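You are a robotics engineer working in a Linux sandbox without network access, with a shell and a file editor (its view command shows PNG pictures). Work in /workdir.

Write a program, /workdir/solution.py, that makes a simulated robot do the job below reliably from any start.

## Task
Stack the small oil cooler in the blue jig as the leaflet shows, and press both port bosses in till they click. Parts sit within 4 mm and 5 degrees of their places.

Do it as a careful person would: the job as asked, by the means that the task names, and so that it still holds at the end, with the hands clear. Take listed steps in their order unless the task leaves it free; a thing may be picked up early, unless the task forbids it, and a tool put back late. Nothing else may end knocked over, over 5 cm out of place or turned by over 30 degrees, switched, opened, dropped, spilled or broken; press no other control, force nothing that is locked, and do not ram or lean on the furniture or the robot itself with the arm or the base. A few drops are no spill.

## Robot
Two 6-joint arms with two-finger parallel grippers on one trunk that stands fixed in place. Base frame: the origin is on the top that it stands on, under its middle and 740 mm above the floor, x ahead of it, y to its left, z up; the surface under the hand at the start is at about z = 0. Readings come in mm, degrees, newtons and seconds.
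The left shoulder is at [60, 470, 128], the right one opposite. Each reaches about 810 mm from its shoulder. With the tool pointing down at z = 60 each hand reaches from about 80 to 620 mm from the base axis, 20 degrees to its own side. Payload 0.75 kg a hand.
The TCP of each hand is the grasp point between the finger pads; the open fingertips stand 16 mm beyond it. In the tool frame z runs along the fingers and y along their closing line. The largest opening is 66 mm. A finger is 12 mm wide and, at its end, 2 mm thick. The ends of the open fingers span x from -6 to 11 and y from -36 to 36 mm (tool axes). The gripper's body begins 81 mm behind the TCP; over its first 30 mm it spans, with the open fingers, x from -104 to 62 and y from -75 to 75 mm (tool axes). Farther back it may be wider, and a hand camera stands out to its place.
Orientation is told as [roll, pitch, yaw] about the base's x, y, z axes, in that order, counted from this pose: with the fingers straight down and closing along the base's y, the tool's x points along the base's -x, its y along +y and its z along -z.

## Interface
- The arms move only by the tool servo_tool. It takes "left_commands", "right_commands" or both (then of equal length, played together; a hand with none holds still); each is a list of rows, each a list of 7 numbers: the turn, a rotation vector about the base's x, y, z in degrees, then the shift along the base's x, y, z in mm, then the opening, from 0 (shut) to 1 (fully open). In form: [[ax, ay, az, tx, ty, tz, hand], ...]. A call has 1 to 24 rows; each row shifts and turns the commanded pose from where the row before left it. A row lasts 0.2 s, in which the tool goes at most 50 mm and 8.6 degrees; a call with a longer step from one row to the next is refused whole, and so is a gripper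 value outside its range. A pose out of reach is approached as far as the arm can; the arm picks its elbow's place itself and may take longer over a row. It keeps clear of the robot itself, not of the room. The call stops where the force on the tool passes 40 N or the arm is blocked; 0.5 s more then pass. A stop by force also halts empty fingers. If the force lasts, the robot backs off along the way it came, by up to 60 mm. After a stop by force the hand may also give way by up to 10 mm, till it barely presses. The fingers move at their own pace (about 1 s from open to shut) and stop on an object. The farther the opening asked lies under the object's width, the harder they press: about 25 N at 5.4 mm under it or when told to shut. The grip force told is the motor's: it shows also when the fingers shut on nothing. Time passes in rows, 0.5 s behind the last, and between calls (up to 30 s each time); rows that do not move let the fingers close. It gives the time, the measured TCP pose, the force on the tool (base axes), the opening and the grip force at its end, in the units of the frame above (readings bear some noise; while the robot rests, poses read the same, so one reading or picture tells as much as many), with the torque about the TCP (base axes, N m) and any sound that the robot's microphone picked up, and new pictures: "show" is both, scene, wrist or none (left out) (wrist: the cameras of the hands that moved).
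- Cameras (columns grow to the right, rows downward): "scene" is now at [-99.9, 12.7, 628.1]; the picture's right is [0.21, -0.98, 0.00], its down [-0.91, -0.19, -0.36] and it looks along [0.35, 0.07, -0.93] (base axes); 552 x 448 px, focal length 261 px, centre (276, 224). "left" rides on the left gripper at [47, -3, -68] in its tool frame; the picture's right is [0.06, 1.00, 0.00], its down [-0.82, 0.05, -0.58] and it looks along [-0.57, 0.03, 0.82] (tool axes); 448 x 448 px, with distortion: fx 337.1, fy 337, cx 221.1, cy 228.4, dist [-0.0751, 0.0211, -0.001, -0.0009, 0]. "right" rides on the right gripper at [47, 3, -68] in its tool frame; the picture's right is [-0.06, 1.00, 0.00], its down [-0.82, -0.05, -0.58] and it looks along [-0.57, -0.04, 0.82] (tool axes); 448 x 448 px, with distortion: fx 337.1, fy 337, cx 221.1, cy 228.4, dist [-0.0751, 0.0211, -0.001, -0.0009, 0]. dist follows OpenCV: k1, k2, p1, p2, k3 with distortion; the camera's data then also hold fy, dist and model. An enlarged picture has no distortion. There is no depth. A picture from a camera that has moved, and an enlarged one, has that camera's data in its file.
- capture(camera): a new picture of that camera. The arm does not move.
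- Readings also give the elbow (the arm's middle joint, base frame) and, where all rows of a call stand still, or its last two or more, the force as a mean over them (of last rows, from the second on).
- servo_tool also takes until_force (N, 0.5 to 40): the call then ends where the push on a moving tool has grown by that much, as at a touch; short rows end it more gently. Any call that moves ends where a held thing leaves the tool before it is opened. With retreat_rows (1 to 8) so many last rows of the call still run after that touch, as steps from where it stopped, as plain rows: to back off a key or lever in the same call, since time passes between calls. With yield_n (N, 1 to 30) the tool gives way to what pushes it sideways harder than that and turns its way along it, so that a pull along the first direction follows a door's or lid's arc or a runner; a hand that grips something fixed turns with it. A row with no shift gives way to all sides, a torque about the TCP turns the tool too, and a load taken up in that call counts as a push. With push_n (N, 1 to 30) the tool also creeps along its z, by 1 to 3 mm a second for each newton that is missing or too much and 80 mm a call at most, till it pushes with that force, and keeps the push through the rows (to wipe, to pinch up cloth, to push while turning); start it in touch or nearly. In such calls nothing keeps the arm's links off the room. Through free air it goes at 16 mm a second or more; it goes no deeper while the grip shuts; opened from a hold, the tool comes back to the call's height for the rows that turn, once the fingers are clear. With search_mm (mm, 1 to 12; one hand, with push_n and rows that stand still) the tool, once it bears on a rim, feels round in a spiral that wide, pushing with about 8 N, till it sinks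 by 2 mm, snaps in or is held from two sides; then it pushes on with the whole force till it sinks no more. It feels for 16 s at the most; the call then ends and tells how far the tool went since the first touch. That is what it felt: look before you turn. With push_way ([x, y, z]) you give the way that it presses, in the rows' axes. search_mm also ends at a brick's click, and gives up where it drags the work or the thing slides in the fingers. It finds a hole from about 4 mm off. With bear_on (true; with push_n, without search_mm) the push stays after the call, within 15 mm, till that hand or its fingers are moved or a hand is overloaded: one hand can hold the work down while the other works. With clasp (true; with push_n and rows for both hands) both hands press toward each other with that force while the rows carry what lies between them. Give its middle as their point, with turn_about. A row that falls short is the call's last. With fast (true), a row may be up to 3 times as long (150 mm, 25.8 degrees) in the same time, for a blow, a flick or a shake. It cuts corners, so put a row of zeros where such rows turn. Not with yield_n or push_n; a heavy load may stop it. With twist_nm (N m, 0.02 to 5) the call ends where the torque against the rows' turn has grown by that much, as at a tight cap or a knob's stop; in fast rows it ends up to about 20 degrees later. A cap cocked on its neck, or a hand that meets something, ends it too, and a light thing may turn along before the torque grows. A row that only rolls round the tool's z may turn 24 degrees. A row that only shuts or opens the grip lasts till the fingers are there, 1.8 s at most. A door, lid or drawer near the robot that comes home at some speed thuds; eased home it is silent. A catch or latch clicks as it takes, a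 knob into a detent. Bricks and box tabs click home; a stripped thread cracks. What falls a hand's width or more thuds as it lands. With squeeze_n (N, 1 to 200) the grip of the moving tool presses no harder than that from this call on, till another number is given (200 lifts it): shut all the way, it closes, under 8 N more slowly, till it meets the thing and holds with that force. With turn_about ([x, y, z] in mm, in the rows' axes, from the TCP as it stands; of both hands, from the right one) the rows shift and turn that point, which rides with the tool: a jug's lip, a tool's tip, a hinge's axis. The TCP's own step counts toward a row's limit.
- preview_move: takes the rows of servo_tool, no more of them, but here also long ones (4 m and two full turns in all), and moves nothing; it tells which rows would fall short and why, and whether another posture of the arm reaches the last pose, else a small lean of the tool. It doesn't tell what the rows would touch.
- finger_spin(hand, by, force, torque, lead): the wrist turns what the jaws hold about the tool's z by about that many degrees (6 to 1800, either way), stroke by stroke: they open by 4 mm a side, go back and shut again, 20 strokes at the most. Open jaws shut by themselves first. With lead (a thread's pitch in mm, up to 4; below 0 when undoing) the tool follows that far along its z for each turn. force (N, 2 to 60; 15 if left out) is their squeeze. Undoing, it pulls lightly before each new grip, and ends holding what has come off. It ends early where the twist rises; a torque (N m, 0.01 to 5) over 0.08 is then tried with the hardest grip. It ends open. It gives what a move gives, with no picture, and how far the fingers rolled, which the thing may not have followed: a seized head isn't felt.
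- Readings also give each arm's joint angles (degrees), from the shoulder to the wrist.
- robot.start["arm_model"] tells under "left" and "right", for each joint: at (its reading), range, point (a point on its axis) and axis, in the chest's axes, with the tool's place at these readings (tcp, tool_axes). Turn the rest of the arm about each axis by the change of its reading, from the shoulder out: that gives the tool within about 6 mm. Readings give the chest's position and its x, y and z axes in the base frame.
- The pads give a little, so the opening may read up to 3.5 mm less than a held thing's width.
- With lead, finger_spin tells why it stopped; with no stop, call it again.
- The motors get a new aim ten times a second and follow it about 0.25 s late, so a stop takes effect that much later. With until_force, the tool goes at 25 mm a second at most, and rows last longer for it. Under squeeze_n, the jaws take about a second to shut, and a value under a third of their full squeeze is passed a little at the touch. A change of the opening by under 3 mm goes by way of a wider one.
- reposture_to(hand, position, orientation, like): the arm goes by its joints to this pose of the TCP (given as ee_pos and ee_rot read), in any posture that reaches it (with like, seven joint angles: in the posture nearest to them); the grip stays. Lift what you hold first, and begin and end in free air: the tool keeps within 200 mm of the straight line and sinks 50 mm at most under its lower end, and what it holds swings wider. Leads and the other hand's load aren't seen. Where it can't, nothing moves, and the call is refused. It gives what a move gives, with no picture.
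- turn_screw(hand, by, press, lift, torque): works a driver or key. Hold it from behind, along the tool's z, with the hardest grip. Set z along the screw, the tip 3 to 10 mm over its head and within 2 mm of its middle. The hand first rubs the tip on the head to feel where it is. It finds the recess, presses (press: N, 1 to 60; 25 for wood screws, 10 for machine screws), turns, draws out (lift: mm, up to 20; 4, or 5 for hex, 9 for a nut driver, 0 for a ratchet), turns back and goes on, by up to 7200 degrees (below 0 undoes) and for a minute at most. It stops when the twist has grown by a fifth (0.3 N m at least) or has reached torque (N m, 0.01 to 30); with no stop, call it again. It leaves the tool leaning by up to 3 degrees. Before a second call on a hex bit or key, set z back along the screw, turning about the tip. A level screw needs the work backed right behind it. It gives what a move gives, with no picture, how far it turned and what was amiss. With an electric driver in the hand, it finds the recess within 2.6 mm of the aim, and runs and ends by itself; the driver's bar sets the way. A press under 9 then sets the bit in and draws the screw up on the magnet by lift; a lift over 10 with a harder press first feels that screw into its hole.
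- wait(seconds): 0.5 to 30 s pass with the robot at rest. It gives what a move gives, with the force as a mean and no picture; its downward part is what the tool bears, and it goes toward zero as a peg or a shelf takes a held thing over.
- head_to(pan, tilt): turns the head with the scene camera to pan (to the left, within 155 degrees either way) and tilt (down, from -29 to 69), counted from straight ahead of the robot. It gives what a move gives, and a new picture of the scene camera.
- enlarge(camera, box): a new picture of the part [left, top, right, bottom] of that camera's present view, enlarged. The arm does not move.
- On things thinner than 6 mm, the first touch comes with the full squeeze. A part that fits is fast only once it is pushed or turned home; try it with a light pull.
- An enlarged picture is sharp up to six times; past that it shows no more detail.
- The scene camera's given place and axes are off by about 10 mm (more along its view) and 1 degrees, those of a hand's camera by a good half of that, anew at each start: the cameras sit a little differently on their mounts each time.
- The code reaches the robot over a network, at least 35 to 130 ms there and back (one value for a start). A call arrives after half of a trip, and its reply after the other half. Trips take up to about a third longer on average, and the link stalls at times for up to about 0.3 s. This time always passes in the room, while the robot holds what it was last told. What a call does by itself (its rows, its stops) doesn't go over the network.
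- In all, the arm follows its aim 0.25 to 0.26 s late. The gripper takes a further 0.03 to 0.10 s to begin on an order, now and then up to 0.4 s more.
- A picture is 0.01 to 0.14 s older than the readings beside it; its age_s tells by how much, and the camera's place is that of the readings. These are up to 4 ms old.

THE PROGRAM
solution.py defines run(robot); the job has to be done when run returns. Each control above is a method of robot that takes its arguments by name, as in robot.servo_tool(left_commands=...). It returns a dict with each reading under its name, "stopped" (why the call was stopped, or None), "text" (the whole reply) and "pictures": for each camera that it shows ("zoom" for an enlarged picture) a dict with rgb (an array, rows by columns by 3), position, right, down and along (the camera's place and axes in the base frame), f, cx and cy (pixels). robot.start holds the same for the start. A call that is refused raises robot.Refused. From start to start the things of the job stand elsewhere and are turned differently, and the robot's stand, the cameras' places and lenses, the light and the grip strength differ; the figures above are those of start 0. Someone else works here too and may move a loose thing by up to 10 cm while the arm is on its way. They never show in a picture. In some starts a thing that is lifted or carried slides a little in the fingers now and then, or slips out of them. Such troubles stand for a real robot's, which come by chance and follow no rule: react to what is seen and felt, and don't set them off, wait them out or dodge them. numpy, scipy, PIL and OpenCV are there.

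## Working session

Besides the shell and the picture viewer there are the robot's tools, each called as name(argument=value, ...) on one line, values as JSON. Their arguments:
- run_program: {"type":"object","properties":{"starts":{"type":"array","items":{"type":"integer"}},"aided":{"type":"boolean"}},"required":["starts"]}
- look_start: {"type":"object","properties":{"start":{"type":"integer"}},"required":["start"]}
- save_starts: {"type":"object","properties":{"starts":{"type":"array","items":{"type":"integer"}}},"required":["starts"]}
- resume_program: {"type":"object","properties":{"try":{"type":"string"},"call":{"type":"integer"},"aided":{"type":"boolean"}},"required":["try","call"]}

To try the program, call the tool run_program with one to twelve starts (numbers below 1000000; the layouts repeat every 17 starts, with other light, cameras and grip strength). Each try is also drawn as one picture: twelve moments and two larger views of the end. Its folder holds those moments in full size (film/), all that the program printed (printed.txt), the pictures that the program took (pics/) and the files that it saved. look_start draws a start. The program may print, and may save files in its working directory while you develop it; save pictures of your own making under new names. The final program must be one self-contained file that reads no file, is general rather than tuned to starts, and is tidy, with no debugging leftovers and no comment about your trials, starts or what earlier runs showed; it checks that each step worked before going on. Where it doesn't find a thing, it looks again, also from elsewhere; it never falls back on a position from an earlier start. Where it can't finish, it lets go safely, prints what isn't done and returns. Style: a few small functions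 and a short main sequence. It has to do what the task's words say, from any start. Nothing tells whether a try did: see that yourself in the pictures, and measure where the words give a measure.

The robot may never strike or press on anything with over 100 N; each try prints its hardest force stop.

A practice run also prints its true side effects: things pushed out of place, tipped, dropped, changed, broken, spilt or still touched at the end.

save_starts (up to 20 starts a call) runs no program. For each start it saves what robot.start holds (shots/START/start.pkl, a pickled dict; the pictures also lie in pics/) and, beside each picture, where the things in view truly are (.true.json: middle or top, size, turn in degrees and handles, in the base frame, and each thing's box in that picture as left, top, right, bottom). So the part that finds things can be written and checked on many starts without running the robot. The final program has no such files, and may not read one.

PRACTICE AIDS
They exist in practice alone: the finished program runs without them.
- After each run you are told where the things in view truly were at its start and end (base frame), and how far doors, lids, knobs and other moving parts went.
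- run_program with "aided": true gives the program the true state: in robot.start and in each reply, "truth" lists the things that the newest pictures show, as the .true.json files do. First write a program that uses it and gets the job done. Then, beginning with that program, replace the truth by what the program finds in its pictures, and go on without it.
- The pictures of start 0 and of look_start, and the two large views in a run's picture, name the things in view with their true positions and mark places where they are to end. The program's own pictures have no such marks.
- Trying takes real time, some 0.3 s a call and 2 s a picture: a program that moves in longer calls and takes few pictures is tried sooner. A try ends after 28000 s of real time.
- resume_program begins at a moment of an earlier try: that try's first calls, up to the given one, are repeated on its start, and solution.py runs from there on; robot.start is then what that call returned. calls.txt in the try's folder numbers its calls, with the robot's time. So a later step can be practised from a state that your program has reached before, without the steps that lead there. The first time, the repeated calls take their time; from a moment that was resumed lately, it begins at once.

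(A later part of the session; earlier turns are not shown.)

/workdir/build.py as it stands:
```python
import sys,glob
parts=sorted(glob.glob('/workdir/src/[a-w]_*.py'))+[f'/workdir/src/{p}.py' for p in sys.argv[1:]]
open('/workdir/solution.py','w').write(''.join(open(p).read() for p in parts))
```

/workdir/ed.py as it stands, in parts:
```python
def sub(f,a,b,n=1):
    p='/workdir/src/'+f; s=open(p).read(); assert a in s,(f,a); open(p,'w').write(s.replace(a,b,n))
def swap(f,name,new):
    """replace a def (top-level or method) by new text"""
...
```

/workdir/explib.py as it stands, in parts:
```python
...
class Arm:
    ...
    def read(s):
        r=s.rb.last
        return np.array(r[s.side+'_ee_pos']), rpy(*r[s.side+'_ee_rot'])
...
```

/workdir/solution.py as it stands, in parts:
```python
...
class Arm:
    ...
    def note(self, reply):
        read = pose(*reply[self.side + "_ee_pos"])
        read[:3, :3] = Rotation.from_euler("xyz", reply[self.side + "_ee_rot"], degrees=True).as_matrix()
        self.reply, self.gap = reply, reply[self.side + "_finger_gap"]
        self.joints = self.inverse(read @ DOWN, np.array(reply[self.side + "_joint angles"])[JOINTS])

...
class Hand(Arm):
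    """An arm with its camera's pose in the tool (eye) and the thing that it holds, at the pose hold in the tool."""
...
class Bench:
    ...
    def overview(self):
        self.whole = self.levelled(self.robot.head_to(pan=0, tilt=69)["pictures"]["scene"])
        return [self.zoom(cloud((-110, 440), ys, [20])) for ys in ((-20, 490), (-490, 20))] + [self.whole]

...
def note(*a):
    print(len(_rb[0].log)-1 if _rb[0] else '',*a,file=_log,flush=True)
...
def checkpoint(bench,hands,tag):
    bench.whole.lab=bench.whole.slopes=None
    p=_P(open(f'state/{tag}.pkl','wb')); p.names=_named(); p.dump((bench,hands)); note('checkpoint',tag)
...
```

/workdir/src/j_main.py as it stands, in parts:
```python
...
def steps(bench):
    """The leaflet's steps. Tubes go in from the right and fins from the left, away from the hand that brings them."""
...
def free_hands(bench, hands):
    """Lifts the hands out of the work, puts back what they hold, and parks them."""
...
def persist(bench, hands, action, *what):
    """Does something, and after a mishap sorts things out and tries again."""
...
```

```bash
cd /workdir; cat src/g_bench.py src/h_plan.py
```

```text
# ---------------------------------------------------------------- the bench as the head camera sees it

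BASES = np.array([(60, -470), (60, 470)])
FEET = [block(pose(*base), a, a, 0, z) for base in BASES for a, z in ((190, 12), (130, 160))]
ROBOT = FEET + [block(HERE, 60, 60, 0, 900), block(HERE, 105, 105, 0, 30)]


class Thing:
    """A part with its last known pose; one that stands in a rack or in the jig keeps its pose within that."""

    def __init__(self, name, shape, local=None, rack=None):
        self.name, self.shape, self.local, self.rack = name, shape, local, rack
        self.home = rack, local     # where it was taken from
        self.spot = np.zeros(3)     # where it was last

    @property
    def pose(self):
        return self.rack.pose @ self.local if self.rack else self.local

    def lay(self, m, rack=None):
        self.local, self.rack = inv(rack.pose) @ m if rack else m, rack
        self.spot = self.spot if m is None else m[:3, 3]

    def solids(self):
        return [s @ inv(self.pose) for s in self.shape.solids]

    def outline(self, view):
        return moved(self.pose, self.shape.outline(apply(inv(self.pose), view.camera[:3, 3])))


class Bench:
    def __init__(self, robot):
        self.robot, self.levelling = robot, HERE
        self.jig, self.leaflet = Thing("jig", JIG), Thing("leaflet", LEAFLET)
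        self.wall = Thing("wall", WALL, pose(330, BASES[0, 1] - 150))       # taken to be close by till it is seen
        self.tank, self.header, self.cover = Thing("lower tank", TANK), Thing("header plate", HEADER), Thing("upper tank", COVER)
        self.bosses = [Thing(f"boss {i}", BOSS) for i in (1, 2)]
        self.racks = [Thing("tube rack", TUBE_RACK), Thing("fin rack", FIN_RACK)]
        self.tubes, self.plates, self.fins = (
            [Thing(f"{name} {i + 1}", shape, pose(x, 0, RACK_FLOOR), rack) for i, x in enumerate(places)]
            for name, shape, places, rack in (("tube", TUBE, RACK_TUBES, self.racks[0]),
                                              ("side plate", PLATE, RACK_PLATES, self.racks[0]),
                                              ("fin strip", FIN, RACK_FINS, self.racks[1])))
        self.loose = [self.tank, self.header, self.cover, *self.bosses]
        self.things = [self.jig, self.wall, self.leaflet, *self.loose, *self.racks, *self.tubes, *self.plates, *self.fins]
        self.whole = None

    def known(self, but=()):
        """The things that stand at a known place, without some and what stands in those."""
        return [t for t in self.things if (t.rack or t).local is not None and t not in but and t.rack not in but]

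    def solids(self, *but):
        return [s for t in self.known(but) for s in t.solids()]

    def group(self, thing):
        """A thing and what stands in it."""
        return [thing] + [t for t in self.things if t.rack is thing]

    def outline(self, thing):
        """The shape of a thing together with what stands in it."""
        items = [(t.shape, t.local) for t in self.group(thing)[1:]]
        return joined(thing.shape, items) if items else thing.shape

    def fit_group(self, thing, view, solids, about, spread):
        """Fits a thing with all in it, as moving with the pose about; gives what fit gives."""
        group = self.group(thing)
        edges = moved(inv(about), np.vstack([t.outline(view) for t in group]))
        return fit(edges, about, view, solids + self.solids(thing), [s @ about for t in group for s in t.solids()], spread)

    def levelled(self, picture):
        view = View(picture)
        view.camera = self.levelling @ view.camera
        return view

    def zoom(self, points):
        return self.levelled(self.robot.enlarge(camera="scene", box=self.whole.box(points))["pictures"]["zoom"])

    def zoom_on(self, shape, m, margin=15):
        return self.zoom(apply(m, shape.corners + margin * np.sign(shape.corners - (0, 0, 1))))

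    def overview(self):
        self.whole = self.levelled(self.robot.head_to(pan=0, tilt=69)["pictures"]["scene"])
        return [self.zoom(cloud((-110, 440), ys, [20])) for ys in ((-20, 490), (-490, 20))] + [self.whole]

    def find(self, things, views, solids=()):
        """Looks for the things all over the table; the best fits take their places first. Gives those not found."""
        shapes, solids = {thing: self.outline(thing) for thing in things}, [*solids, *FEET, *self.solids(*things)]
        fits = {shape: scan(shape, views, solids) for shape in set(shapes.values())}
        for thing in things:
            thing.lay(None)
        for share, m, thing in sorted([(*fit, t) for t in things for fit in fits[shapes[t]]], key=lambda fit: -fit[0]):
            if thing.local is None and share > (0.45 if thing in self.racks else 0.68) and not any(
                    overlap(thing.shape, m, t.shape, t.pose) or overlap(t.shape, t.pose, thing.shape, m)
                    for t in self.known([self.leaflet, self.wall])):
                thing.lay(on_table(m, thing.shape, views[0].camera[:3, 3]))
        return [thing for thing in things if thing.local is None]

    def shows(self, thing):
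        """Whether the head camera sees a part where it is taken to be; gives the pose that it sees, or None."""
        shape, m = thing.shape, thing.pose
        view = self.zoom_on(shape, m)
        seen, share, _ = fit(shape.outline(apply(inv(m), view.camera[:3, 3])), m, view, self.solids(thing), shape.solids,
                             (2.5, 2.5, 0.5, 0.5, 1, 1))
        return seen if shape.shows(m, view, share) else None

    def find_wall(self, view):
        """The wall on the right stands where the table ends."""
        (score, m), = Plan([view], (330, -720), 330, 0, 3).search(WALL.edges, pose(330, -770), (3, 170), range(-6, 7), count=1)
        if score > 0.25:
            self.wall.lay(m)

    def survey(self):
        """Finds the jig, levels the camera by it, and finds all else; gives what is missing."""
        views = self.overview()
        share, m = max(scan(JIG, views, []), key=lambda fit: fit[0])
        if share < 0.6:
            raise Trouble("the jig is nowhere to be seen")
        close = self.zoom(apply(m, JIG.corners * 1.1))
        m = refine(JIG.edges, m, [close], own=JIG.solids, spread=(20, 20, 20, 1, 1, 5), prior=level(m, m[2, 3]))[0]
        change = level(m) @ inv(m)
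        self.levelling = change @ self.levelling
        for view in views:
            view.camera = change @ view.camera
        self.jig.lay(level(m))
        self.find_wall(self.whole)
        return [thing for group in ([self.leaflet], self.loose, self.racks) for thing in self.find(group, views)]


def on_table(m, shape, eye):
    """Slides a fitted pose along the line of sight down onto the table."""
    z = shape.edges[:, 2].mean()
    point = apply(m, (0, 0, z))
    return pose(*(eye + (point - eye) * (z - eye[2]) / (point[2] - eye[2]))[:2], rz=yaw_of(m))


# ---------------------------------------------------------------- choosing grasps and routes

# Where the pads may take each part, (along its length, height); the first is the best.
GRIPS = {TANK: [(0, 17), (-22, 17), (22, 17)], HEADER: [(0, 9), (-22, 9), (22, 9)], COVER: [(0, 18), (-18, 18), (18, 18)],
         BOSS: [(0, 17)], TUBE: [(0, 76), (0, 91), (0, 106)], PLATE: [(0, 76), (0, 91), (0, 106)], FIN: [(0, 73)],
         TURNED_FIN: [(0, 73)]}
PITCHES, LEANS = (0, 10, 20, 30, 40, -10, -20), (0, -5, 5)
UPPER_ARM = 300.0

# A part, the hand and the grasp for it, the hand's lean as it grips, the part's turn in its seat,
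# and a height from which it can come down there.
Way = namedtuple("Way", "thing hand grasp lean turn height")
# One way to hold a part at a place: the part's turn, the hand's lean, and the postures above the place and at it.
Station = namedtuple("Station", "cost turn lean high low")


def clearance(points, obstacles):
    planes = np.array(obstacles)
    return (planes[..., :3] @ points.T + planes[..., 3:]).max(1).min()


def leeway(hand, joints):
    """Degrees to the nearest joint limit; a stretched elbow, a straight wrist and the wall count as limits."""
    heading, lean = np.sign(hand.axes[0, 2]) * joints[0], joints[1]
    top = apply(pose(*hand.points[1], rz=heading) @ pose(ry=lean), [(0, 0, UPPER_ARM)])
    return min((joints - hand.limits[0]).min(), (hand.limits[1] - joints).min(), joints[2] - 32, joints[4] - 15,
               (clearance(top, hand.wall.solids()) - 22) / 4)


def posture(hand, tool):
    """The joint angles for a pose, or None where it is not well in reach."""
    try:
        joints = hand.joints_for(tool)
    except Trouble:
        return None
    return joints if leeway(hand, joints) > 6 else None


def sweep(stops, step):
    """Postures at even steps from the first of some through the others."""
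    return [q for a, b in zip(stops, stops[1:])
            for q in np.linspace(a, b, int(abs((b - a) / (1, 1, 1.3, 1.8, 1.8, 1.8)).max() / step) + 2)[1:]]


def robot_allows(hand, postures):
    """Asks the robot whether it would go through these postures without meeting itself."""
    aims = [hand.aim] + [hand.forward(q)[0] for q in postures]
    rows = [hand.row(offset(a, b)) for a, b in zip(aims, aims[1:])]
    return "would fall short" not in hand.robot.preview_move(**{hand.side + "_commands": rows})["text"]


def above(hand, joints):
    """A posture higher up, and farther from the shoulder if it has to be; as a list of one or none."""
    tool = hand.tool_at(joints)
    outward = unit((tool[:3, 3] - hand.points[0]) * (1, 1, 0))
    found = [posture(hand, pose(*shift * outward[:2], 80) @ tool) for shift in (0, 40, 80, -40)]
    return [q for q in found if q is not None][:1]


def folded(joints):
    """The posture, on the same heading, in which the arm swings over the work and past the trunk."""
    return np.array([joints[0], -11, 93, 0, 96, joints[5]])


def routes(bench, hand, start, goal):
    """Ways from one posture to another, those first that keep arm, hand and load clear of everything."""
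    middles = [], [folded(start)], [folded(goal)], [folded((start + goal) / 2)], [folded(start), folded(goal)]
    vias = [sum(parts, []) for parts in itertools.product(([], above(hand, start)), middles, ([], above(hand, goal)))]
    points, obstacles = hand.outside(), ROBOT + bench.solids()

    def cost(stops):
        track = sweep(stops, 3)
        room = np.array([min(clearance(apply(hand.tool_at(q), points), obstacles), 3 * leeway(hand, q)) for q in track])
        return 0.15 * len(track) + 2 * (14 - room.min()).clip(0) + 0.1 * (30 - room).clip(0).sum()

    return sorted([[start, *via, goal] for via in vias], key=cost)


def travel(bench, hand, tool):
    """Takes the hand through free air to a pose."""
    hand.parked = False
    for stops in routes(bench, hand, hand.joints, hand.joints_for(tool)):
        track = sweep(stops, 4.0)
        if robot_allows(hand, track[::-1][::len(track) // 20 + 1][::-1]):
            return hand.follow([hand.joints + 0.4 * (track[0] - hand.joints)] + track)
    raise Trouble(f"the {hand.side} arm has no way there")


def opening_for(shape):
    return min(FULL_GAP, shape.size[1] + 18)


def lift_for(thing):
    """How high a part is lifted before it is carried off."""
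    return 145.0 if thing.rack else 65.0


def blindness(hand, shape, place, grasp, edges, solids):
    """From 0 to 1, how little of some edges the hand's camera sees past a part that it holds at a place."""
    own = [s @ inv(place @ grasp) for s in finger_solids(shape.size[1])] + [s @ inv(place) for s in shape.solids]
    return max(0, 1 - len(hand.lens_at(place @ grasp).sight(edges, own + solids)[0]) / 100)


def stations(hand, shape, place, grasp, height, obstacles, leans=(0,)):
    """The stations for a part in a grasp at a place, the best first."""
    found, fingers = [], finger_points(opening_for(shape))
    for turn, lean in itertools.product(range(0, 360, 20 if shape is BOSS else 180), leans):
        tool = place @ pose(rz=turn) @ grasp @ leaning(lean)
        body = min(clearance(apply(tool, BODY), obstacles), clearance(apply(tool, BODY), ROBOT) + 7,
                   apply(tool, BODY)[:, 2].min() - 8)
        tips = clearance(apply(tool, fingers), ROBOT + obstacles)
        low = posture(hand, tool) if body > 7 and tips > 2 else None
        high = posture(hand, raised(tool, height - place[2, 3])) if low is not None else None
        if high is not None:
            tight = max(0, 20 - min(leeway(hand, low), leeway(hand, high))) + max(0, low[2] - 145)
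            cost = max(0, 25 - body) + 2 * max(0, 12 - tips) + tight + abs(low[5]) / 30 + 3 * abs(lean)
            found.append(Station(cost, turn, lean, high, low))
    return sorted(found)


def leaning(angle):
    """A sideways lean of the tool about its pads; a part that is gripped so straightens up between them."""
    return pose(*PAD, rx=angle) @ pose(*-PAD)


def reachable(hand, high, low, margin):
    """Whether the robot would take the hand to a station, with some margin to all sides."""
    tool = hand.tool_at(low)
    around = [posture(hand, pose(margin * x, margin * y, -margin / 3) @ tool) for x, y in ((1, 0), (0, 1), (-1, 0), (0, -1))]
    return all(q is not None for q in around) and robot_allows(
        hand, sweep([hand.joints, folded(hand.joints), folded(high), high], 30) + around)


def choose(bench, hands, things, seat, entry):
    """Picks one of some like parts, and the hand and the grasp by which it gets to a seat; None if there is no way.

    A seat with no entry is a spot on the table, for which awkward grasps will do as well.
    """
    shape, near = things[0].shape, [t for t in bench.group(bench.jig) if t not in things]
    height = max([t.pose[2, 3] + t.shape.size[2] for t in near] + [seat[2, 3]]) + 18
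    grips, pitches, leans = GRIPS[shape], PITCHES, LEANS
    if not entry:
        grips = grips + [(x, grips[0][1]) for x in (-42, 42, -62, 62) if shape is not BOSS]
        height, pitches, leans = lift_for(things[0]), pitches + (50, -30), leans + (-12, 12)
    marks, solids, ways = moved(bench.jig.pose, bench.outline(bench.jig).edges), bench.solids(*things), []
    for hand, pitch, (rank, (x, z)) in itertools.product(hands, pitches, enumerate(grips)):
        grasp = pose(x, 0, z, ry=-pitch) @ DOWN @ pose(*-PAD)
        hand.work_at(bench.jig)
        ends = stations(hand, shape, seat, grasp, height, solids)
        if entry:
            ends = sorted(end._replace(cost=end.cost + 45 * blindness(
                hand, shape, seat @ pose(z=entry + 4, rz=end.turn), grasp, marks, solids)) for end in ends)
        for thing in things if ends else []:
            hand.work_at(thing.rack or thing)
            starts = stations(hand, shape, thing.pose, grasp, lift_for(thing), bench.solids(thing), leans)
            cost = abs(pitch - 4) * 0.6 + 4 * rank + 5 * hand.parked
            ways += [(cost + a.cost + b.cost, thing, hand, grasp, a, b) for a in starts[:8] for b in ends[:4]]
    verdicts = {}
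    for margin, (_, thing, hand, grasp, start, end) in itertools.product((14, 7, 2), sorted(ways, key=lambda way: way[0])):
        for station in start, end:
            if (id(station), margin) not in verdicts:
                verdicts[id(station), margin] = reachable(hand, station.high, station.low, margin)
            if not verdicts[id(station), margin]:
                break
        else:
            thing.local = thing.local @ pose(rz=start.turn)
            return Way(thing, hand, grasp, start.lean, end.turn, height)
    return None
```

```bash
cd /workdir; cat src/i_act.py
```

```text
# ---------------------------------------------------------------- looking and picking

def park(bench, hand):
    hand.opening = FULL_GAP
    if not hand.parked:
        travel(bench, hand, pose(320, 0.96 * hand.points[0, 1], 260, ry=15) @ DOWN)
    hand.parked = True


def stand_back(bench, hand):
    """Takes the hand out of the head camera's view of the jig."""
    roll = hand.joints[5]
    joints = hand.joints_for(pose(290, 0.64 * hand.points[0, 1], 275) @ DOWN)
    travel(bench, hand, hand.tool_at(np.r_[joints[:5], roll]))


def tie(hand, thing, share, seen, least):
    """Ties the hand's readings to a thing that its camera has seen at some pose."""
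    if share < (0.35 if thing.shape in (JIG, TUBE_RACK, FIN_RACK) else least):
        raise Trouble(f"the {hand.side} hand does not see the {thing.name} where it was")
    hand.correct(seen, thing.pose)


def sight_in(bench, hand, thing, view, about, spread):
    """Ties the hand more finely to a thing and all in it; spread is how far off the pose about may be."""
    seen, share, _ = bench.fit_group(thing, view, hand.solids() + FEET, about, spread)
    tie(hand, thing, share, seen @ inv(about) @ thing.pose, 0.62)


def look_at(bench, hand, point, yaw, size):
    """Takes the hand to where its camera sees a thing of some size at a point; gives the picture."""
    for turn, pitch, distance in itertools.product((0, 35, -35, 180), (-10, 0, -25, 15, -40), (2.3, 2.9)):
        sight = hand.eye[:3, 3] + (distance + size / 400) * (TIP - hand.eye[:3, 3])
        tool = pose(*point, rz=yaw + turn) @ pose(ry=-pitch) @ DOWN @ pose(*-sight)
        joints = posture(hand, tool)
        if (joints is not None and clearance(apply(tool, hand.outside()), ROBOT + bench.solids()) > 25
                and reachable(hand, joints, joints, 0)):
            hand.opening = FULL_GAP
            travel(bench, hand, tool)
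            return hand.view()
    return None


def visit(bench, hand, thing, yaw):
    """Ties the hand to a thing by a view of the whole of it, unless it has been there before."""
    if hand.work_at(thing):
        return
    shape = bench.outline(thing)
    view = look_at(bench, hand, apply(thing.pose, (0, 0, shape.edges[:, 2].mean())), yaw, shape.size[0])
    if not view:
        raise Trouble(f"the {hand.side} hand gets no view of the {thing.name}")
    solids = hand.solids() + FEET + bench.solids(thing)
    tie(hand, thing, *locate(shape, thing.pose, [view], 55, 8, solids, (8, 3, 3), lifts=(-12, 0, 12)), 0.5)
    if shape is not thing.shape:
        view.camera = hand.tool @ hand.eye
        sight_in(bench, hand, thing, view, raised(thing.pose, shape.size[2]), (4, 4, 5, 2, 2, 1))


def slide_out(bench, thing):
    """The shortest slide that frees a part which lies close in at an arm's base."""
    def cost(shift):
        corners = apply(thing.pose, thing.shape.corners) + shift
        near = np.linalg.norm(corners[:, None, :2] - BASES, axis=2).min()
        return np.linalg.norm(shift) + 5 * max(0, 128 - near) + 5 * max(0, 6 - clearance(corners, bench.solids(thing)))

    if thing.rack or thing.pose[2, 3] > 5:
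        return np.zeros(3)
    return min(cloud(range(-48, 49, 8), range(-48, 49, 8), [0]), key=cost)


def pick(bench, way):
    thing, hand, base = way.thing, way.hand, way.thing.rack or way.thing
    hand.opening = FULL_GAP
    visit(bench, hand, base, yaw_of(thing.pose))
    tool, slide = thing.pose @ way.grasp @ leaning(way.lean), slide_out(bench, thing)
    depth = thing.shape.size[2] - apply(way.grasp, TIP)[2]
    travel(bench, hand, raised(tool, depth + 45))
    hand.move(raised(tool, depth + 18))
    about = raised(thing.pose, thing.shape.size[2])
    view = hand.view(apply(about, cloud((-35, 35), (-35, 35), [0])) if thing.shape is BOSS else None)
    sight_in(bench, hand, base, view, about, (5, 5, 4, 1, 1, 2))
    hand.opening = opening_for(thing.shape)
    hand.move(raised(tool, depth + 6), 60)
    hand.settle(raised(tool, depth + 6), TIP, (1.5, 1.5, 4, 1, 1, 1))
    hand.move(tool, 60)
    hand.settle(tool, TIP, (1, 1, 1.2, 0.8, 0.8, 0.8))
    hand.grip(0)
    dbg(hand, 'gripped')
    if not hand.grips(thing):
        raise Trouble(f"the fingers missed the {thing.name}")
    before, lift = thing.pose, lift_for(thing)
    hand.thing, thing.home = thing, (thing.rack, thing.local if thing.rack else pose(*slide) @ before)
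    hand.hold = inv(hand.tool @ leaning(-way.lean)) @ before
    thing.lay(None)
    if slide.any():
        hand.move(pose(*slide[:2], 2) @ hand.tool, 40, free=False)
    track = hand.straight(raised(hand.tool, 28), 50)
    hand.follow(track + hand.straight(raised(hand.tool, lift - before[2, 3]), 150, track[-1]))
    dbg(hand, 'lifted')
    see_held(bench, hand, close_view(hand), (2, 1, 2, 1, 2.5, 1))


# ---------------------------------------------------------------- placing

SLIPS = (2, 1, 2.3, 1, 5, 9), (4, 1, 5, 1, 3, 3)        # how far a part may turn, or slide, in the fingers
NUDGES = (0, 0), (0, 0), (0.7, 0.8), (-0.7, -0.8), (0.7, -0.8), (-0.7, 0.8)      # the aim's offset at each try


def see_held(bench, hand, view, *spreads):
    """Measures how the part sits in the fingers, by wider searches where the first fits badly; gives the covariance."""
    thing, pads = hand.thing, pose(*apply(inv(hand.hold), PAD))
    guess, eye, solids = hand.load @ pads, apply(inv(hand.load), view.camera[:3, 3]), hand.solids() + bench.solids()
    best, doubt = 0.35, covariance(spreads[0])
    for spread, shape in itertools.product(spreads, thing.shape.twins):
        if best < 0.75:
            m, share, left = fit(moved(inv(pads), shape.outline(eye)), guess, view, solids, [s @ pads for s in shape.solids], spread)
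            if share > best + 0.06:
                best, doubt, thing.shape = share, left, shape
                hand.hold = inv(hand.tool) @ shape.sharpen(m @ inv(pads), view)
    lever = np.eye(6)
    lever[:3, 3:] = np.cross(np.eye(3), pads[:3, 3]) * DEG
    return lever @ doubt @ lever.T


def close_view(hand):
    """The hand's picture, enlarged to the held part and what is next to it."""
    shape = hand.thing.shape
    return hand.view(apply(hand.load, shape.corners + (24, 10, 0) * np.sign(shape.corners)))


def measure(bench, hand, spread, slips=()):
    """Finds where the held part is over its place, by the hand's camera and, where it can tell, by the head's."""
    view, small = hand.view(), hand.thing.shape in (FIN, TURNED_FIN, BOSS)
    doubt = see_held(bench, hand, close_view(hand) if small else view, (1, 0.5, 1, 0.5, 1, 0.5), *slips)
    shape, load = hand.thing.shape, hand.load
    seen, share, rest = bench.fit_group(bench.cover if shape is BOSS else hand.place, view,
                                        hand.solids() + [s @ inv(load) for s in shape.solids], load, spread)
    if share > 0.35:
        hand.correct(seen, load)
    if small or hand.place is not bench.jig:
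        return
    doubt += (rest if share > 0.35 else covariance(spread)) + covariance((0.4, 0.4, 0.4, 0.2, 0.2, 0.2))
    load, view = hand.load, bench.zoom_on(shape, hand.load, 25 if shape is COVER else 15)
    seen, share, _ = fit(shape.outline(apply(inv(load), view.camera[:3, 3])), load, view,
                         hand.solids(True) + bench.solids(), shape.solids, doubt)
    if share > 0.45:
        hand.correct(load, seen)
    if shape is COVER:
        blocking = hand.solids(True) + [s @ inv(hand.load) for s in shape.solids]
        seen, share, _ = bench.fit_group(bench.header, view, blocking, bench.header.pose, (2, 1, 0.1, 0.1, 0.1, 0.4))
        if share > 0.5:
            bench.header.lay(seen, bench.jig)


def align(bench, hand, goal):
    """Brings the held part to the pose that goal gives, measuring anew till it is seen there."""
    allowed = np.array((1, 1, 2, 0.9, 0.9, 1.2))
    for _ in range(4):
        hand.settle(goal() @ inv(hand.hold), hand.hold[:3, 3], 0.75 * allowed)
        measure(bench, hand, (1.2, 1.2, 1, 0.4, 0.4, 0.4))
        dbg(hand, 'hover', goal())
        if abs(offset(hand.load, goal()) / allowed).max() < 1:
            break


def lower(hand, seat, height, speed=25):
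    """Lowers the held part to a height over its seat; gives the height that it has got to."""
    hand.move(raised(seat, height) @ inv(hand.hold), speed, free=False)
    dbg(hand, f'lowered {height}', seat)
    return (hand.load - seat)[2, 3]


def enter(hand, seat, entry):
    """Feeds the part into its seat by stages; tells whether it got home."""
    if lower(hand, seat, entry - 14) > entry - min(6, entry / 2):
        return False
    if entry > 40:
        if lower(hand, seat, 20, 50) > 28:
            return False
        hand.settle(raised(seat, 20) @ inv(hand.hold), hand.hold[:3, 3] + (0, 0, -40), (0.7, 3, 4, 2, 1, 2))
    return lower(hand, seat, -2, 40) < 8


def press_in(hand, seat):
    """Presses a boss into its port, harder once it has entered; tells whether it was heard to snap."""
    hand.sounds = ""
    lower(hand, seat, SPIGOT + 1.5)
    hand.settle(raised(seat, SPIGOT + 1.5) @ inv(hand.hold), hand.hold[:3, 3], (0.4, 0.4, 1.5, 1, 1, 3), 3)
    for height in (0, -5, -9, -13):
        reached = lower(hand, seat, height)
        if "snap" in hand.sounds or height < 0 and reached > SPIGOT - 2:
            break
    return "snap" in hand.sounds


def let_go(hand, m, rack, clear):
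    """Leaves the held part at a pose, and draws the fingers up to a height."""
    hand.grip(opening_for(hand.thing.shape))
    hand.thing.lay(m, rack)
    hand.thing = None
    hand.move(raised(hand.tool, clear - apply(hand.tool, TIP)[2]), 80)


def place(bench, hand, step, turn, height):
    """Carries the held part to a height over its seat, sets it in, and lets go."""
    thing, base = hand.thing, step.support.rack or step.support

    def seat(above=0.0, nudge=(0, 0)):
        return step.support.pose @ pose(*nudge, above) @ step.seat @ pose(rz=turn)

    hand.work_at(base)
    over = seat(height - seat()[2, 3])
    travel(bench, hand, over @ inv(hand.hold))
    see_held(bench, hand, close_view(hand), (1, 0.5, 1, 0.5, 1, 0.5), *SLIPS)
    hand.settle(over @ inv(hand.hold), hand.hold[:3, 3], (2.5, 2.5, 4, 2, 2, 2))
    # A boss would hide its port, so it first hovers beside it.
    aside = 22 * (thing.shape is BOSS) * unit(-hand.tool[:3, 0] * (1, 1, 0))
    for attempt, nudge in enumerate(NUDGES):
        hand.move(pose(*aside) @ seat(step.entry + 14) @ inv(hand.hold))
        measure(bench, hand, (4, 4, 3, 1.2, 1.2, 1.5), SLIPS if attempt else ())
        dbg(hand, 'first', seat(step.entry + 14))
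        hand.move(seat(step.entry + 4, nudge) @ inv(hand.hold), 60)
        align(bench, hand, lambda: seat(step.entry + 4, nudge))
        if not hand.grips(thing):
            raise Trouble(f"the {thing.name} has left the fingers")
        if press_in(hand, seat(0, nudge)) if thing.shape is BOSS else enter(hand, seat(0, nudge), step.entry):
            return let_go(hand, seat(), base, seat(max(thing.shape.size[2], step.entry) + 20)[2, 3])
    raise Trouble(f"the {thing.name} does not go in")


def set_down(bench, hand, m):
    """Stands the held part on the table, feeling for it."""
    travel(bench, hand, raised(m, 60) @ inv(hand.hold))
    lower(hand, m, 14, 80)
    hand.settle(raised(m, 14) @ inv(hand.hold), hand.hold[:3, 3], (3, 3, 2, 1, 1, 3))
    for height in range(10, -15, -3):
        if lower(hand, m, height) > height + 2.5:
            break
    let_go(hand, level(hand.load), None, hand.thing.shape.size[2] + 50)


def check(bench, hand, thing):
    """Makes sure that the part has stayed in its seat, and takes note of how a broad one lies."""
    stand_back(bench, hand)
    seat, seen = thing.pose, bench.shows(thing)
    if seen is None:
        park(bench, hand)
        seen = bench.shows(thing)
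    if seen is None:
        thing.lay(None)
        raise Trouble(f"the {thing.name} is not in its place")
    note(thing.name, 'placed', 1, twist(inv(seat) @ seen))
    if thing.shape in (TANK, HEADER, COVER):
        thing.lay(level(seen, seat[2, 3]), bench.jig)
```

```bash
cd /workdir; cat src/j_main.py src/x_dbg.py; cat ed.py; cat dg.py
```

```text
# ---------------------------------------------------------------- the job

# Parts to take one from, the thing that carries its seat, the seat on that, and the height of the seat's mouth.
Step = namedtuple("Step", "things support seat entry")
TRIES = 5


def steps(bench):
    """The leaflet's steps. Tubes go in from the right and fins from the left, away from the hand that brings them."""
    yield Step([bench.tank], bench.jig, pose(z=JIG_FLOOR), 16)
    left = np.sign(bench.tank.pose[1, 0])
    for things, places in ((bench.tubes, TUBE_SLOTS), (bench.plates, PLATE_SLOTS)):
        for x in places:
            yield Step(things, bench.tank, pose(left * x, 0, 30 - SLOT_DEPTH), SLOT_DEPTH)
    for x in FIN_GAPS:
        yield Step(bench.fins, bench.tank, pose(-left * x, 0, 30), 94)
    yield Step([bench.header], bench.tank, pose(z=110), 14)
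    yield Step([bench.cover], bench.header, pose(z=HEADER_FLOOR), 6)
    bench.cover.shape = SEATED_COVER
    for x in PORTS:
        yield Step(bench.bosses, bench.cover, pose(x, 0, 32 - SPIGOT), SPIGOT)


def make_room(bench, hands, hand):
    for other in hands:
        if other is not hand:
            park(bench, other)


def free_spots(bench, thing, served):
    """Poses of a part in the clear, the nearest first, at which served gives a way for it."""
    old, obstacles = thing.pose, ROBOT + bench.solids(thing)
    spots = [pose(x, y, rz=yaw_of(old)) for x, y, _ in cloud(range(-20, 361, 25), range(-350, 351, 25), [0])]
    spots = [spot for spot in spots if clearance(apply(spot, thing.shape.corners), obstacles) > 35]
    for spot in sorted(spots, key=lambda spot: np.linalg.norm(spot - old))[:40:2]:
        thing.lay(spot)
        good = served()
        thing.lay(old)
        if good:
            yield spot


def move_aside(bench, hands, thing, served):
    """Moves a part that is shut in to a spot where it can be taken."""
    for spot in itertools.islice(free_spots(bench, thing, served), 3):
        way = choose(bench, hands, [thing], spot, 0)
        if way:
            note('== aside', way.hand.side, thing.name, -twist(way.grasp @ DOWN)[4].round(), apply(way.grasp, PAD), way.lean, twist(thing.pose), twist(spot))
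            make_room(bench, hands, way.hand)
            pick(bench, way)
            return set_down(bench, way.hand, spot @ pose(rz=way.turn))


def fit_in(bench, hands, step):
    """Does one step of the leaflet."""
    things = sorted([t for t in step.things if t.rack is not bench.jig], key=lambda t: t.pose[1, 3])
    things = things[::max(1, len(things) - 1)]

    def plan():
        return choose(bench, hands, things, step.support.pose @ step.seat, step.entry)

    way = plan()
    if not way and not things[0].rack:
        move_aside(bench, hands, things[0], plan)
        way = plan()
    if not way:
        raise Trouble(f"no hand can take the {things[0].name} to its place")
    note('==', way.thing.name, way.hand.side, -twist(way.grasp @ DOWN)[4].round(), apply(way.grasp, PAD), *way[3:])
    make_room(bench, hands, way.hand)
    pick(bench, way)
    place(bench, way.hand, step, way.turn, way.height)
    check(bench, way.hand, way.thing)


def way_when_stacked(bench, hands, boss):
    """How a boss would get to the ports once the stack stands."""
    bench.things.append(Thing("stack", STACK, HERE, bench.jig))
    ways = all(choose(bench, hands, [boss], bench.jig.pose @ pose(x, 0, 160.1), SPIGOT) for x in PORTS)
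    bench.things.pop()
    return ways


def free_boss(bench, hands, boss):
    """Moves a boss away from where the stack would shut it in."""
    if not way_when_stacked(bench, hands, boss):
        move_aside(bench, hands, boss, lambda: way_when_stacked(bench, hands, boss))


def put_back(bench, hand):
    """Returns the held part to where it was taken from."""
    rack, m = hand.thing.home
    if rack:
        place(bench, hand, Step([], rack, m, rack.shape.size[2] - RACK_FLOOR), 0, 145)
    else:
        hand.work_at(hand.thing)
        set_down(bench, hand, m)


def free_hands(bench, hands):
    """Lifts the hands out of the work, puts back what they hold, and parks them."""
    for hand in hands:
        if hand.parked:
            continue
        if not (hand.thing and hand.grips(hand.thing)):
            hand.thing = None
            hand.grip(FULL_GAP)
        lowest = apply(hand.tool, hand.outside())[:, 2].min()
        for rise in np.linspace(max(150 - lowest, 30), 0, 6):
            if posture(hand, raised(hand.tool, rise)) is not None:
                hand.move(raised(hand.tool, rise), 80, free=False)
                break
        if hand.thing:
            put_back(bench, hand)
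        park(bench, hand)


def search(bench, hands, missing):
    """Looks with the hands' cameras for things that the head camera did not find, first where they were last."""
    spots = list(cloud((40, 190, 330), (-320, -110, 110, 320), [0]))
    while missing and spots:
        spots.sort(key=lambda spot: -np.linalg.norm(spot - missing[0].spot))
        spot = spots.pop()
        hand = hands[int(spot[1] < 0)]
        make_room(bench, hands, hand)
        hand.work_at(bench.jig)
        view = look_at(bench, hand, spot, np.degrees(np.arctan2(*(spot - hand.points[0])[1::-1])), 200)
        if view:
            missing = bench.find(missing, [view], hand.solids())
    if missing:
        raise Trouble(f"the {missing[0].name} is nowhere to be seen")


def recover(bench, hands):
    """Frees the hands after a mishap, and looks anew for the parts."""
    free_hands(bench, hands)
    loose = [t for t in bench.loose if not t.rack]
    for hand, thing in itertools.product(hands, loose):
        hand.fixes.pop(thing, None)
    search(bench, hands, bench.find(loose, bench.overview()))
    note('recovered', [twist(t.pose)[[0, 1, 5]] for t in loose])
    for thing in [t for t in bench.things if t.local is None and t.home[0]]:
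        thing.rack, thing.local = thing.home
        if bench.shows(thing) is None:
            thing.lay(None)
            raise Trouble(f"the {thing.name} has fallen")


def persist(bench, hands, action, *what):
    """Does something, and after a mishap sorts things out and tries again."""
    for attempt in range(TRIES):
        try:
            if attempt:
                recover(bench, hands)
            return action(bench, hands, *what)
        except (Trouble, bench.robot.Refused) as trouble:
            note('!! trouble', trouble)
            if attempt == TRIES - 1:
                raise


def get_bearings(bench, hands):
    """Finds everything on the table, and ties both hands to the empty jig."""
    for hand in hands:
        park(bench, hand)
        note(hand.find_fingers())
    missing = bench.survey()
    note('missing', [t.name for t in missing])
    note(*[f"{t.name}{twist(t.pose)[[0, 1, 5]].round()}" for t in bench.known() if not t.rack])
    for hand, other in (hands[::-1], hands):
        park(bench, other)
        visit(bench, hand, bench.jig, 90 * -np.sign(hand.points[0, 1]))
    search(bench, hands, [thing for thing in missing if thing is not bench.leaflet])


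def run(robot):
    bench = Bench(robot)
    hands = [Hand(robot, side, bench.wall) for side in ("left", "right")]
    try:
        persist(bench, hands, get_bearings)
        for boss in bench.bosses:
            persist(bench, hands, free_boss, boss)
        for i, step in enumerate(steps(bench)):
            checkpoint(bench, hands, i)
            persist(bench, hands, fit_in, step)
        print("The cooler is stacked, and both bosses have clicked in.")
        note('ALL DONE')
    except (Trouble, robot.Refused) as trouble:
        left = [t.name for t in bench.loose + bench.tubes + bench.plates + bench.fins if t.rack is not bench.jig]
        print(f"Not finished: {trouble}. Not in place: {', '.join(left)}.")
    free_hands(bench, hands)
    bench.overview()

# ---- development only
import sys,os,pickle,time,traceback,io; sys.path.insert(0,'/workdir')
from explib import Log
np.set_printoptions(precision=1,suppress=True,linewidth=200)
_log=open('log.txt','w'); _n=[0]; _rb=[None]
def note(*a):
    print(len(_rb[0].log)-1 if _rb[0] else '',*a,file=_log,flush=True)
def dbg(hand,tag,want=None):
    r=hand.reply; s=hand.side
    note(tag,'t',r['time'],'gap',hand.gap,'F',r[s+'_wrist_force'],*(() if want is None else ('err',twist(inv(want)@hand.load))),'fix',hand.shift,hand.bias[3:],hand.sounds)
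os.makedirs('fits',exist_ok=True); os.makedirs('state',exist_ok=True)
_refine,_locate,_scan,_fit=refine,locate,scan,fit; _depth=[0]
def _save(kind,edges,guess,m,share,views,solids,own,extra,sd=''):
    _n[0]+=1; v=views[0]; who=sys._getframe(2).f_code.co_name
    note(f'  fit{_n[0]:03d}',who,round(share,2),twist(inv(guess)@m),sd)
    pickle.dump(dict(kind=kind,who=who,edges=np.float32(edges),guess=guess,m=m,share=share,solids=np.float32(solids),own=own,extra=extra,png=cv2.imencode('.jpg',v.rgb,[cv2.IMWRITE_JPEG_QUALITY,98,cv2.IMWRITE_JPEG_SAMPLING_FACTOR,cv2.IMWRITE_JPEG_SAMPLING_FACTOR_444])[1],camera=v.camera,focal=v.focal,centre=v.centre,dist=v.dist),open(f'fits/{_n[0]:03d}.pkl','wb'))
def refine(edges,guess,views,solids=(),own=(),*a,**k):
    r=_refine(edges,guess,views,solids,own,*a,**k)
    if not _depth[0] and sys._getframe(1).f_code.co_name not in('<listcomp>','find_fingers'): _save('refine',edges,guess,r[0],r[1],views,solids,own,(a,k))
    return r
def fit(edges,guess,view,solids,own,spread):
    _depth[0]+=1; r=_fit(edges,guess,view,solids,own,spread); _depth[0]-=1
    if not _depth[0]: _save('fit',edges,guess,r[0],r[1],[view],solids,own,spread,np.sqrt(np.diag(r[2])))
    return r
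def locate(shape,guess,views,span,turn,solids=(),*a,**k):
    _depth[0]+=1; r=_locate(shape,guess,views,span,turn,solids,*a,**k); _depth[0]-=1
    if not _depth[0]: _save('locate',shape.edges,guess,r[1],r[0],views,solids,shape.solids,(span,turn,a,k))
    return r
def scan(*a,**k):
    _depth[0]+=1; r=_scan(*a,**k); _depth[0]-=1; note('scan',a[0].size,[round(float(s),2) for s in np.sort([s for s,m in r])[::-1][:3]]); return r
def _named(): return {k:v for k,v in globals().items() if isinstance(v,Shape) or k in('Bench','Hand','Thing','View')}
class _P(pickle.Pickler):
    def persistent_id(s,o):
        if o is _rb[0]: return 'robot'
        if isinstance(o,(Shape,type)):
            for k,v in s.names.items():
                if v is o: return k
class _U(pickle.Unpickler):
    def persistent_load(s,k): return _rb[0] if k=='robot' else globals()[k]
def checkpoint(bench,hands,tag):
    bench.whole.lab=bench.whole.slopes=None
    p=_P(open(f'state/{tag}.pkl','wb')); p.names=_named(); p.dump((bench,hands)); note('checkpoint',tag)
def restore(run,tag): return _U(open(f'/workdir/runs/{run}/state/{tag}.pkl','rb')).load()
_run=run
def run(robot):
    _rb[0]=rb=Log(robot); rb.note=note; t=time.process_time()
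    try: _run(rb)
    except Exception: note(traceback.format_exc()); print(traceback.format_exc()[-300:])
    note('cpu',round(time.process_time()-t)); rb.save()
def sub(f,a,b,n=1):
    p='/workdir/src/'+f; s=open(p).read(); assert a in s,(f,a); open(p,'w').write(s.replace(a,b,n))
def swap(f,name,new):
    """replace a def (top-level or method) by new text"""
    import re
    p='/workdir/src/'+f; s=open(p).read()
    m=re.search(r'^( *)def '+name+r'\(',s,re.M); assert m,(f,name); ind=len(m.group(1))
    lines=s[m.start():].split('\n'); k=1
    while k<len(lines) and (not lines[k].strip() or len(lines[k])-len(lines[k].lstrip())>ind): k+=1
    while not lines[k-1].strip(): k-=1
    open(p,'w').write(s[:m.start()]+'\n'.join(([new.strip('\n')] if new.strip() else [])+lines[k if new.strip() else k+(1 if ind else 2):]))
import sys,glob,re
def digest(d,full):
    out=[]; cur=None; t0=0
    for l in open(d+'/log.txt'):
        w=l.split()
        if len(w)<2: 
            continue
        if w[1]=='==':
            name=re.sub(r' ?(strip|plate|tank)','',' '.join(w[2:]).split('[')[0]).replace(' left ','L').replace(' right ','R').replace('.0','').replace(' ','').replace('-0','0')
            cur=[name,0,'']; out.append(cur)
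        elif w[1]=='first' and cur: cur[1]+=1
        elif 'placed' in w and cur:
            i=w.index('placed'); v=[float(x) for x in re.findall(r'-?\d+\.?\d*',' '.join(w[i+1:]))]
            if v[0]<0.6 or abs(v[1])>1.6 or abs(v[2])>2.5 or full: cur[2]+=f'<{v[0]:.2f} {v[1]:.1f} {v[2]:.1f}>'
        elif w[1]=='!!':
            s=' '.join(w[2:])
            if s.startswith('heard'): s=s[7:]
            out.append([f'\n   !!{w[0]} '+s[:110] if s!='snap' else 'snap',0,''])
        elif w[1] in('recovered','ALL','cpu') or 'Trouble' in l[:30] or 'Error' in w[0] or 'Refused' in w[0] or (w[1]=='missing' and len(w[2])>2): out.append(['\n   '+l.strip()[:200] if w[1] not in('cpu','ALL') else ' '.join(w),0,''])
    print(d.split('/')[-1],' '.join(n+(f'x{k}' if k>1 else '')+s for n,k,s in out))
full='full' in sys.argv
for a in sys.argv[1:]:
    for d in sorted(glob.glob(f'/workdir/runs/{a}*'),key=lambda d:(d.split('_')[0],int(d.split('start')[-1]))): digest(d,full)
```

```bash
cd /workdir; cat > tmp/e.py <<'EOF'
from ed import *
sub('j_main.py','''    free_hands(bench, hands)
    loose = [t for t in bench.loose if not t.rack]
''','''    free_hands(bench, hands)
    if bench.jig.local is None:
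        return
    loose = [t for t in bench.loose if not t.rack]
''')
swap('j_main.py','run','''
def assemble(bench, hands):
    persist(bench, hands, get_bearings)
    for boss in bench.bosses:
        persist(bench, hands, free_boss, boss)
    for i, step in enumerate(steps(bench)):
        checkpoint(bench, hands, i)
        persist(bench, hands, fit_in, step)
    print("The cooler is stacked, and both bosses have clicked in.")
    note('ALL DONE')


def run(robot):
    bench = Bench(robot)
    hands = [Hand(robot, side, bench.wall) for side in ("left", "right")]
    try:
        assemble(bench, hands)
    except (Trouble, robot.Refused) as trouble:
        left = [t.name for t in bench.loose + bench.tubes + bench.plates + bench.fins if t.rack is not bench.jig]
        print(f"Not finished: {trouble}. Not in place: {', '.join(left)}.")
    try:
        free_hands(bench, hands)
    except (Trouble, robot.Refused) as trouble:
        print(f"The hands are not parked: {trouble}.")
    bench.overview()
''')
EOF
PYTHONPATH=. python3 tmp/e.py; python3 build.py x_dbg; python3 -m pyflakes solution.py 2>/dev/null | head; python3 -c "import ast;ast.parse(open('solution.py').read())"; nproc; cat explib.py; cat tmp/pl.py
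```

```text
2
import numpy as np, json, pickle, time
from scipy.spatial.transform import Rotation as Rot
R0=np.diag([-1.,1,-1])
def rpy(r,p,y): return Rot.from_euler('xyz',[r,p,y],degrees=True).as_matrix()@R0
class Log:
    def __init__(s,robot):
        s.robot=robot; s.log=[('start',{},s.strip(robot.start))]; s.last=robot.start; s.Refused=robot.Refused; s.start=robot.start
    def strip(s,r):
        r=dict(r)
        if 'pictures' in r: r['pictures']={c:{k:v for k,v in p.items() if k!='rgb'} for c,p in r['pictures'].items()}
        return r
    def __getattr__(s,name):
        def f(**kw):
            t=time.time()
            r=getattr(s.robot,name)(**kw)
            q=s.strip(r); q['real']=time.time()-t
            s.log.append((name,kw,q))
            if 'left_ee_pos' in r: s.last=r
            for l in r.get('text','').split('\n'):
                if 'note' in s.__dict__ and any(w in l for w in ('leant','heard','stopped in','out of reach, app')): s.note('!!',l[:200])
            return r
        return f
    def save(s): pickle.dump(s.log,open('log.pkl','wb'))
class Arm:
    def __init__(s,rb,side):
        s.rb=rb; s.side=side; s.p,s.R=s.read(); s.g=1
    def read(s):
        r=s.rb.last
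        return np.array(r[s.side+'_ee_pos']), rpy(*r[s.side+'_ee_rot'])
    def go(s,p=None,R=None,g=None,step=30,hold=1,**kw):
        p=s.p if p is None else np.array(p,float); R=s.R if R is None else R; g=s.g if g is None else g
        d=p-s.p; w=Rot.from_matrix(R@s.R.T).as_rotvec(degrees=True)
        n=int(max(1,np.ceil(np.linalg.norm(d)/step),np.ceil(np.linalg.norm(w)/8)))
        rows=[[*map(float,w/n),*map(float,d/n),g]]*n+[[0,0,0,0,0,0,g]]*hold
        for i in range(0,len(rows),24):
            r=s.rb.servo_tool(**{s.side+'_commands':rows[i:i+24]},**kw)
            if r['stopped']: print('STOP',r['stopped']); break
        s.p,s.R,s.g=p,R,g
        return r
    def show(s,tag=''):
        p,R=s.read(); r=s.rb.last
        print(tag,s.side,'cmd',s.p.round(1),'err',(p-s.p).round(1),Rot.from_matrix(R@s.R.T).as_rotvec(degrees=True).round(1),'F',r[s.side+'_wrist_force'],'q',r[s.side+'_joint angles'],'gap',r[s.side+'_finger_gap'])
exec(open('/workdir/tmp/lay.py').read())
import time
SV[5]['fins']=pose(275,-296,0,rz=110)
for n in [int(a) for a in sys.argv[1:]] or range(17):
    b,hands=layout(n); out=[]; t=time.time()
    out.append([way_when_stacked(b,hands,x) for x in b.bosses]); out.append(round(time.time()-t))
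    for step in steps(b):
        things = sorted([t for t in step.things if t.rack is not b.jig], key=lambda t: t.pose[1, 3]); seat=step.support.pose@step.seat
        w = choose(b, hands, things[::max(1, len(things) - 1)], seat, step.entry)
        if w:
            thing,hand,grasp,lean,turn,height=w; g=apply(grasp,PAD)
            out.append(f"{thing.name[:2]}{hand.side[0].upper()}{-twist(grasp @ DOWN)[4]:.0f}"+(f"z{g[2]:.0f}" if thing.shape in(TUBE,PLATE) and g[2]>77 else '')+(f"x{g[0]:.0f}" if abs(g[0])>1 else '')+(f'/{lean}' if lean else ''))
            for h in hands: h.parked=h is not hand
        else: thing=things[0]; turn=0; out.append(f'**{thing.name}**')
        thing.lay(seat@pose(rz=turn),b.jig)
    print(n,round(time.time()-t),*out,flush=True)
```

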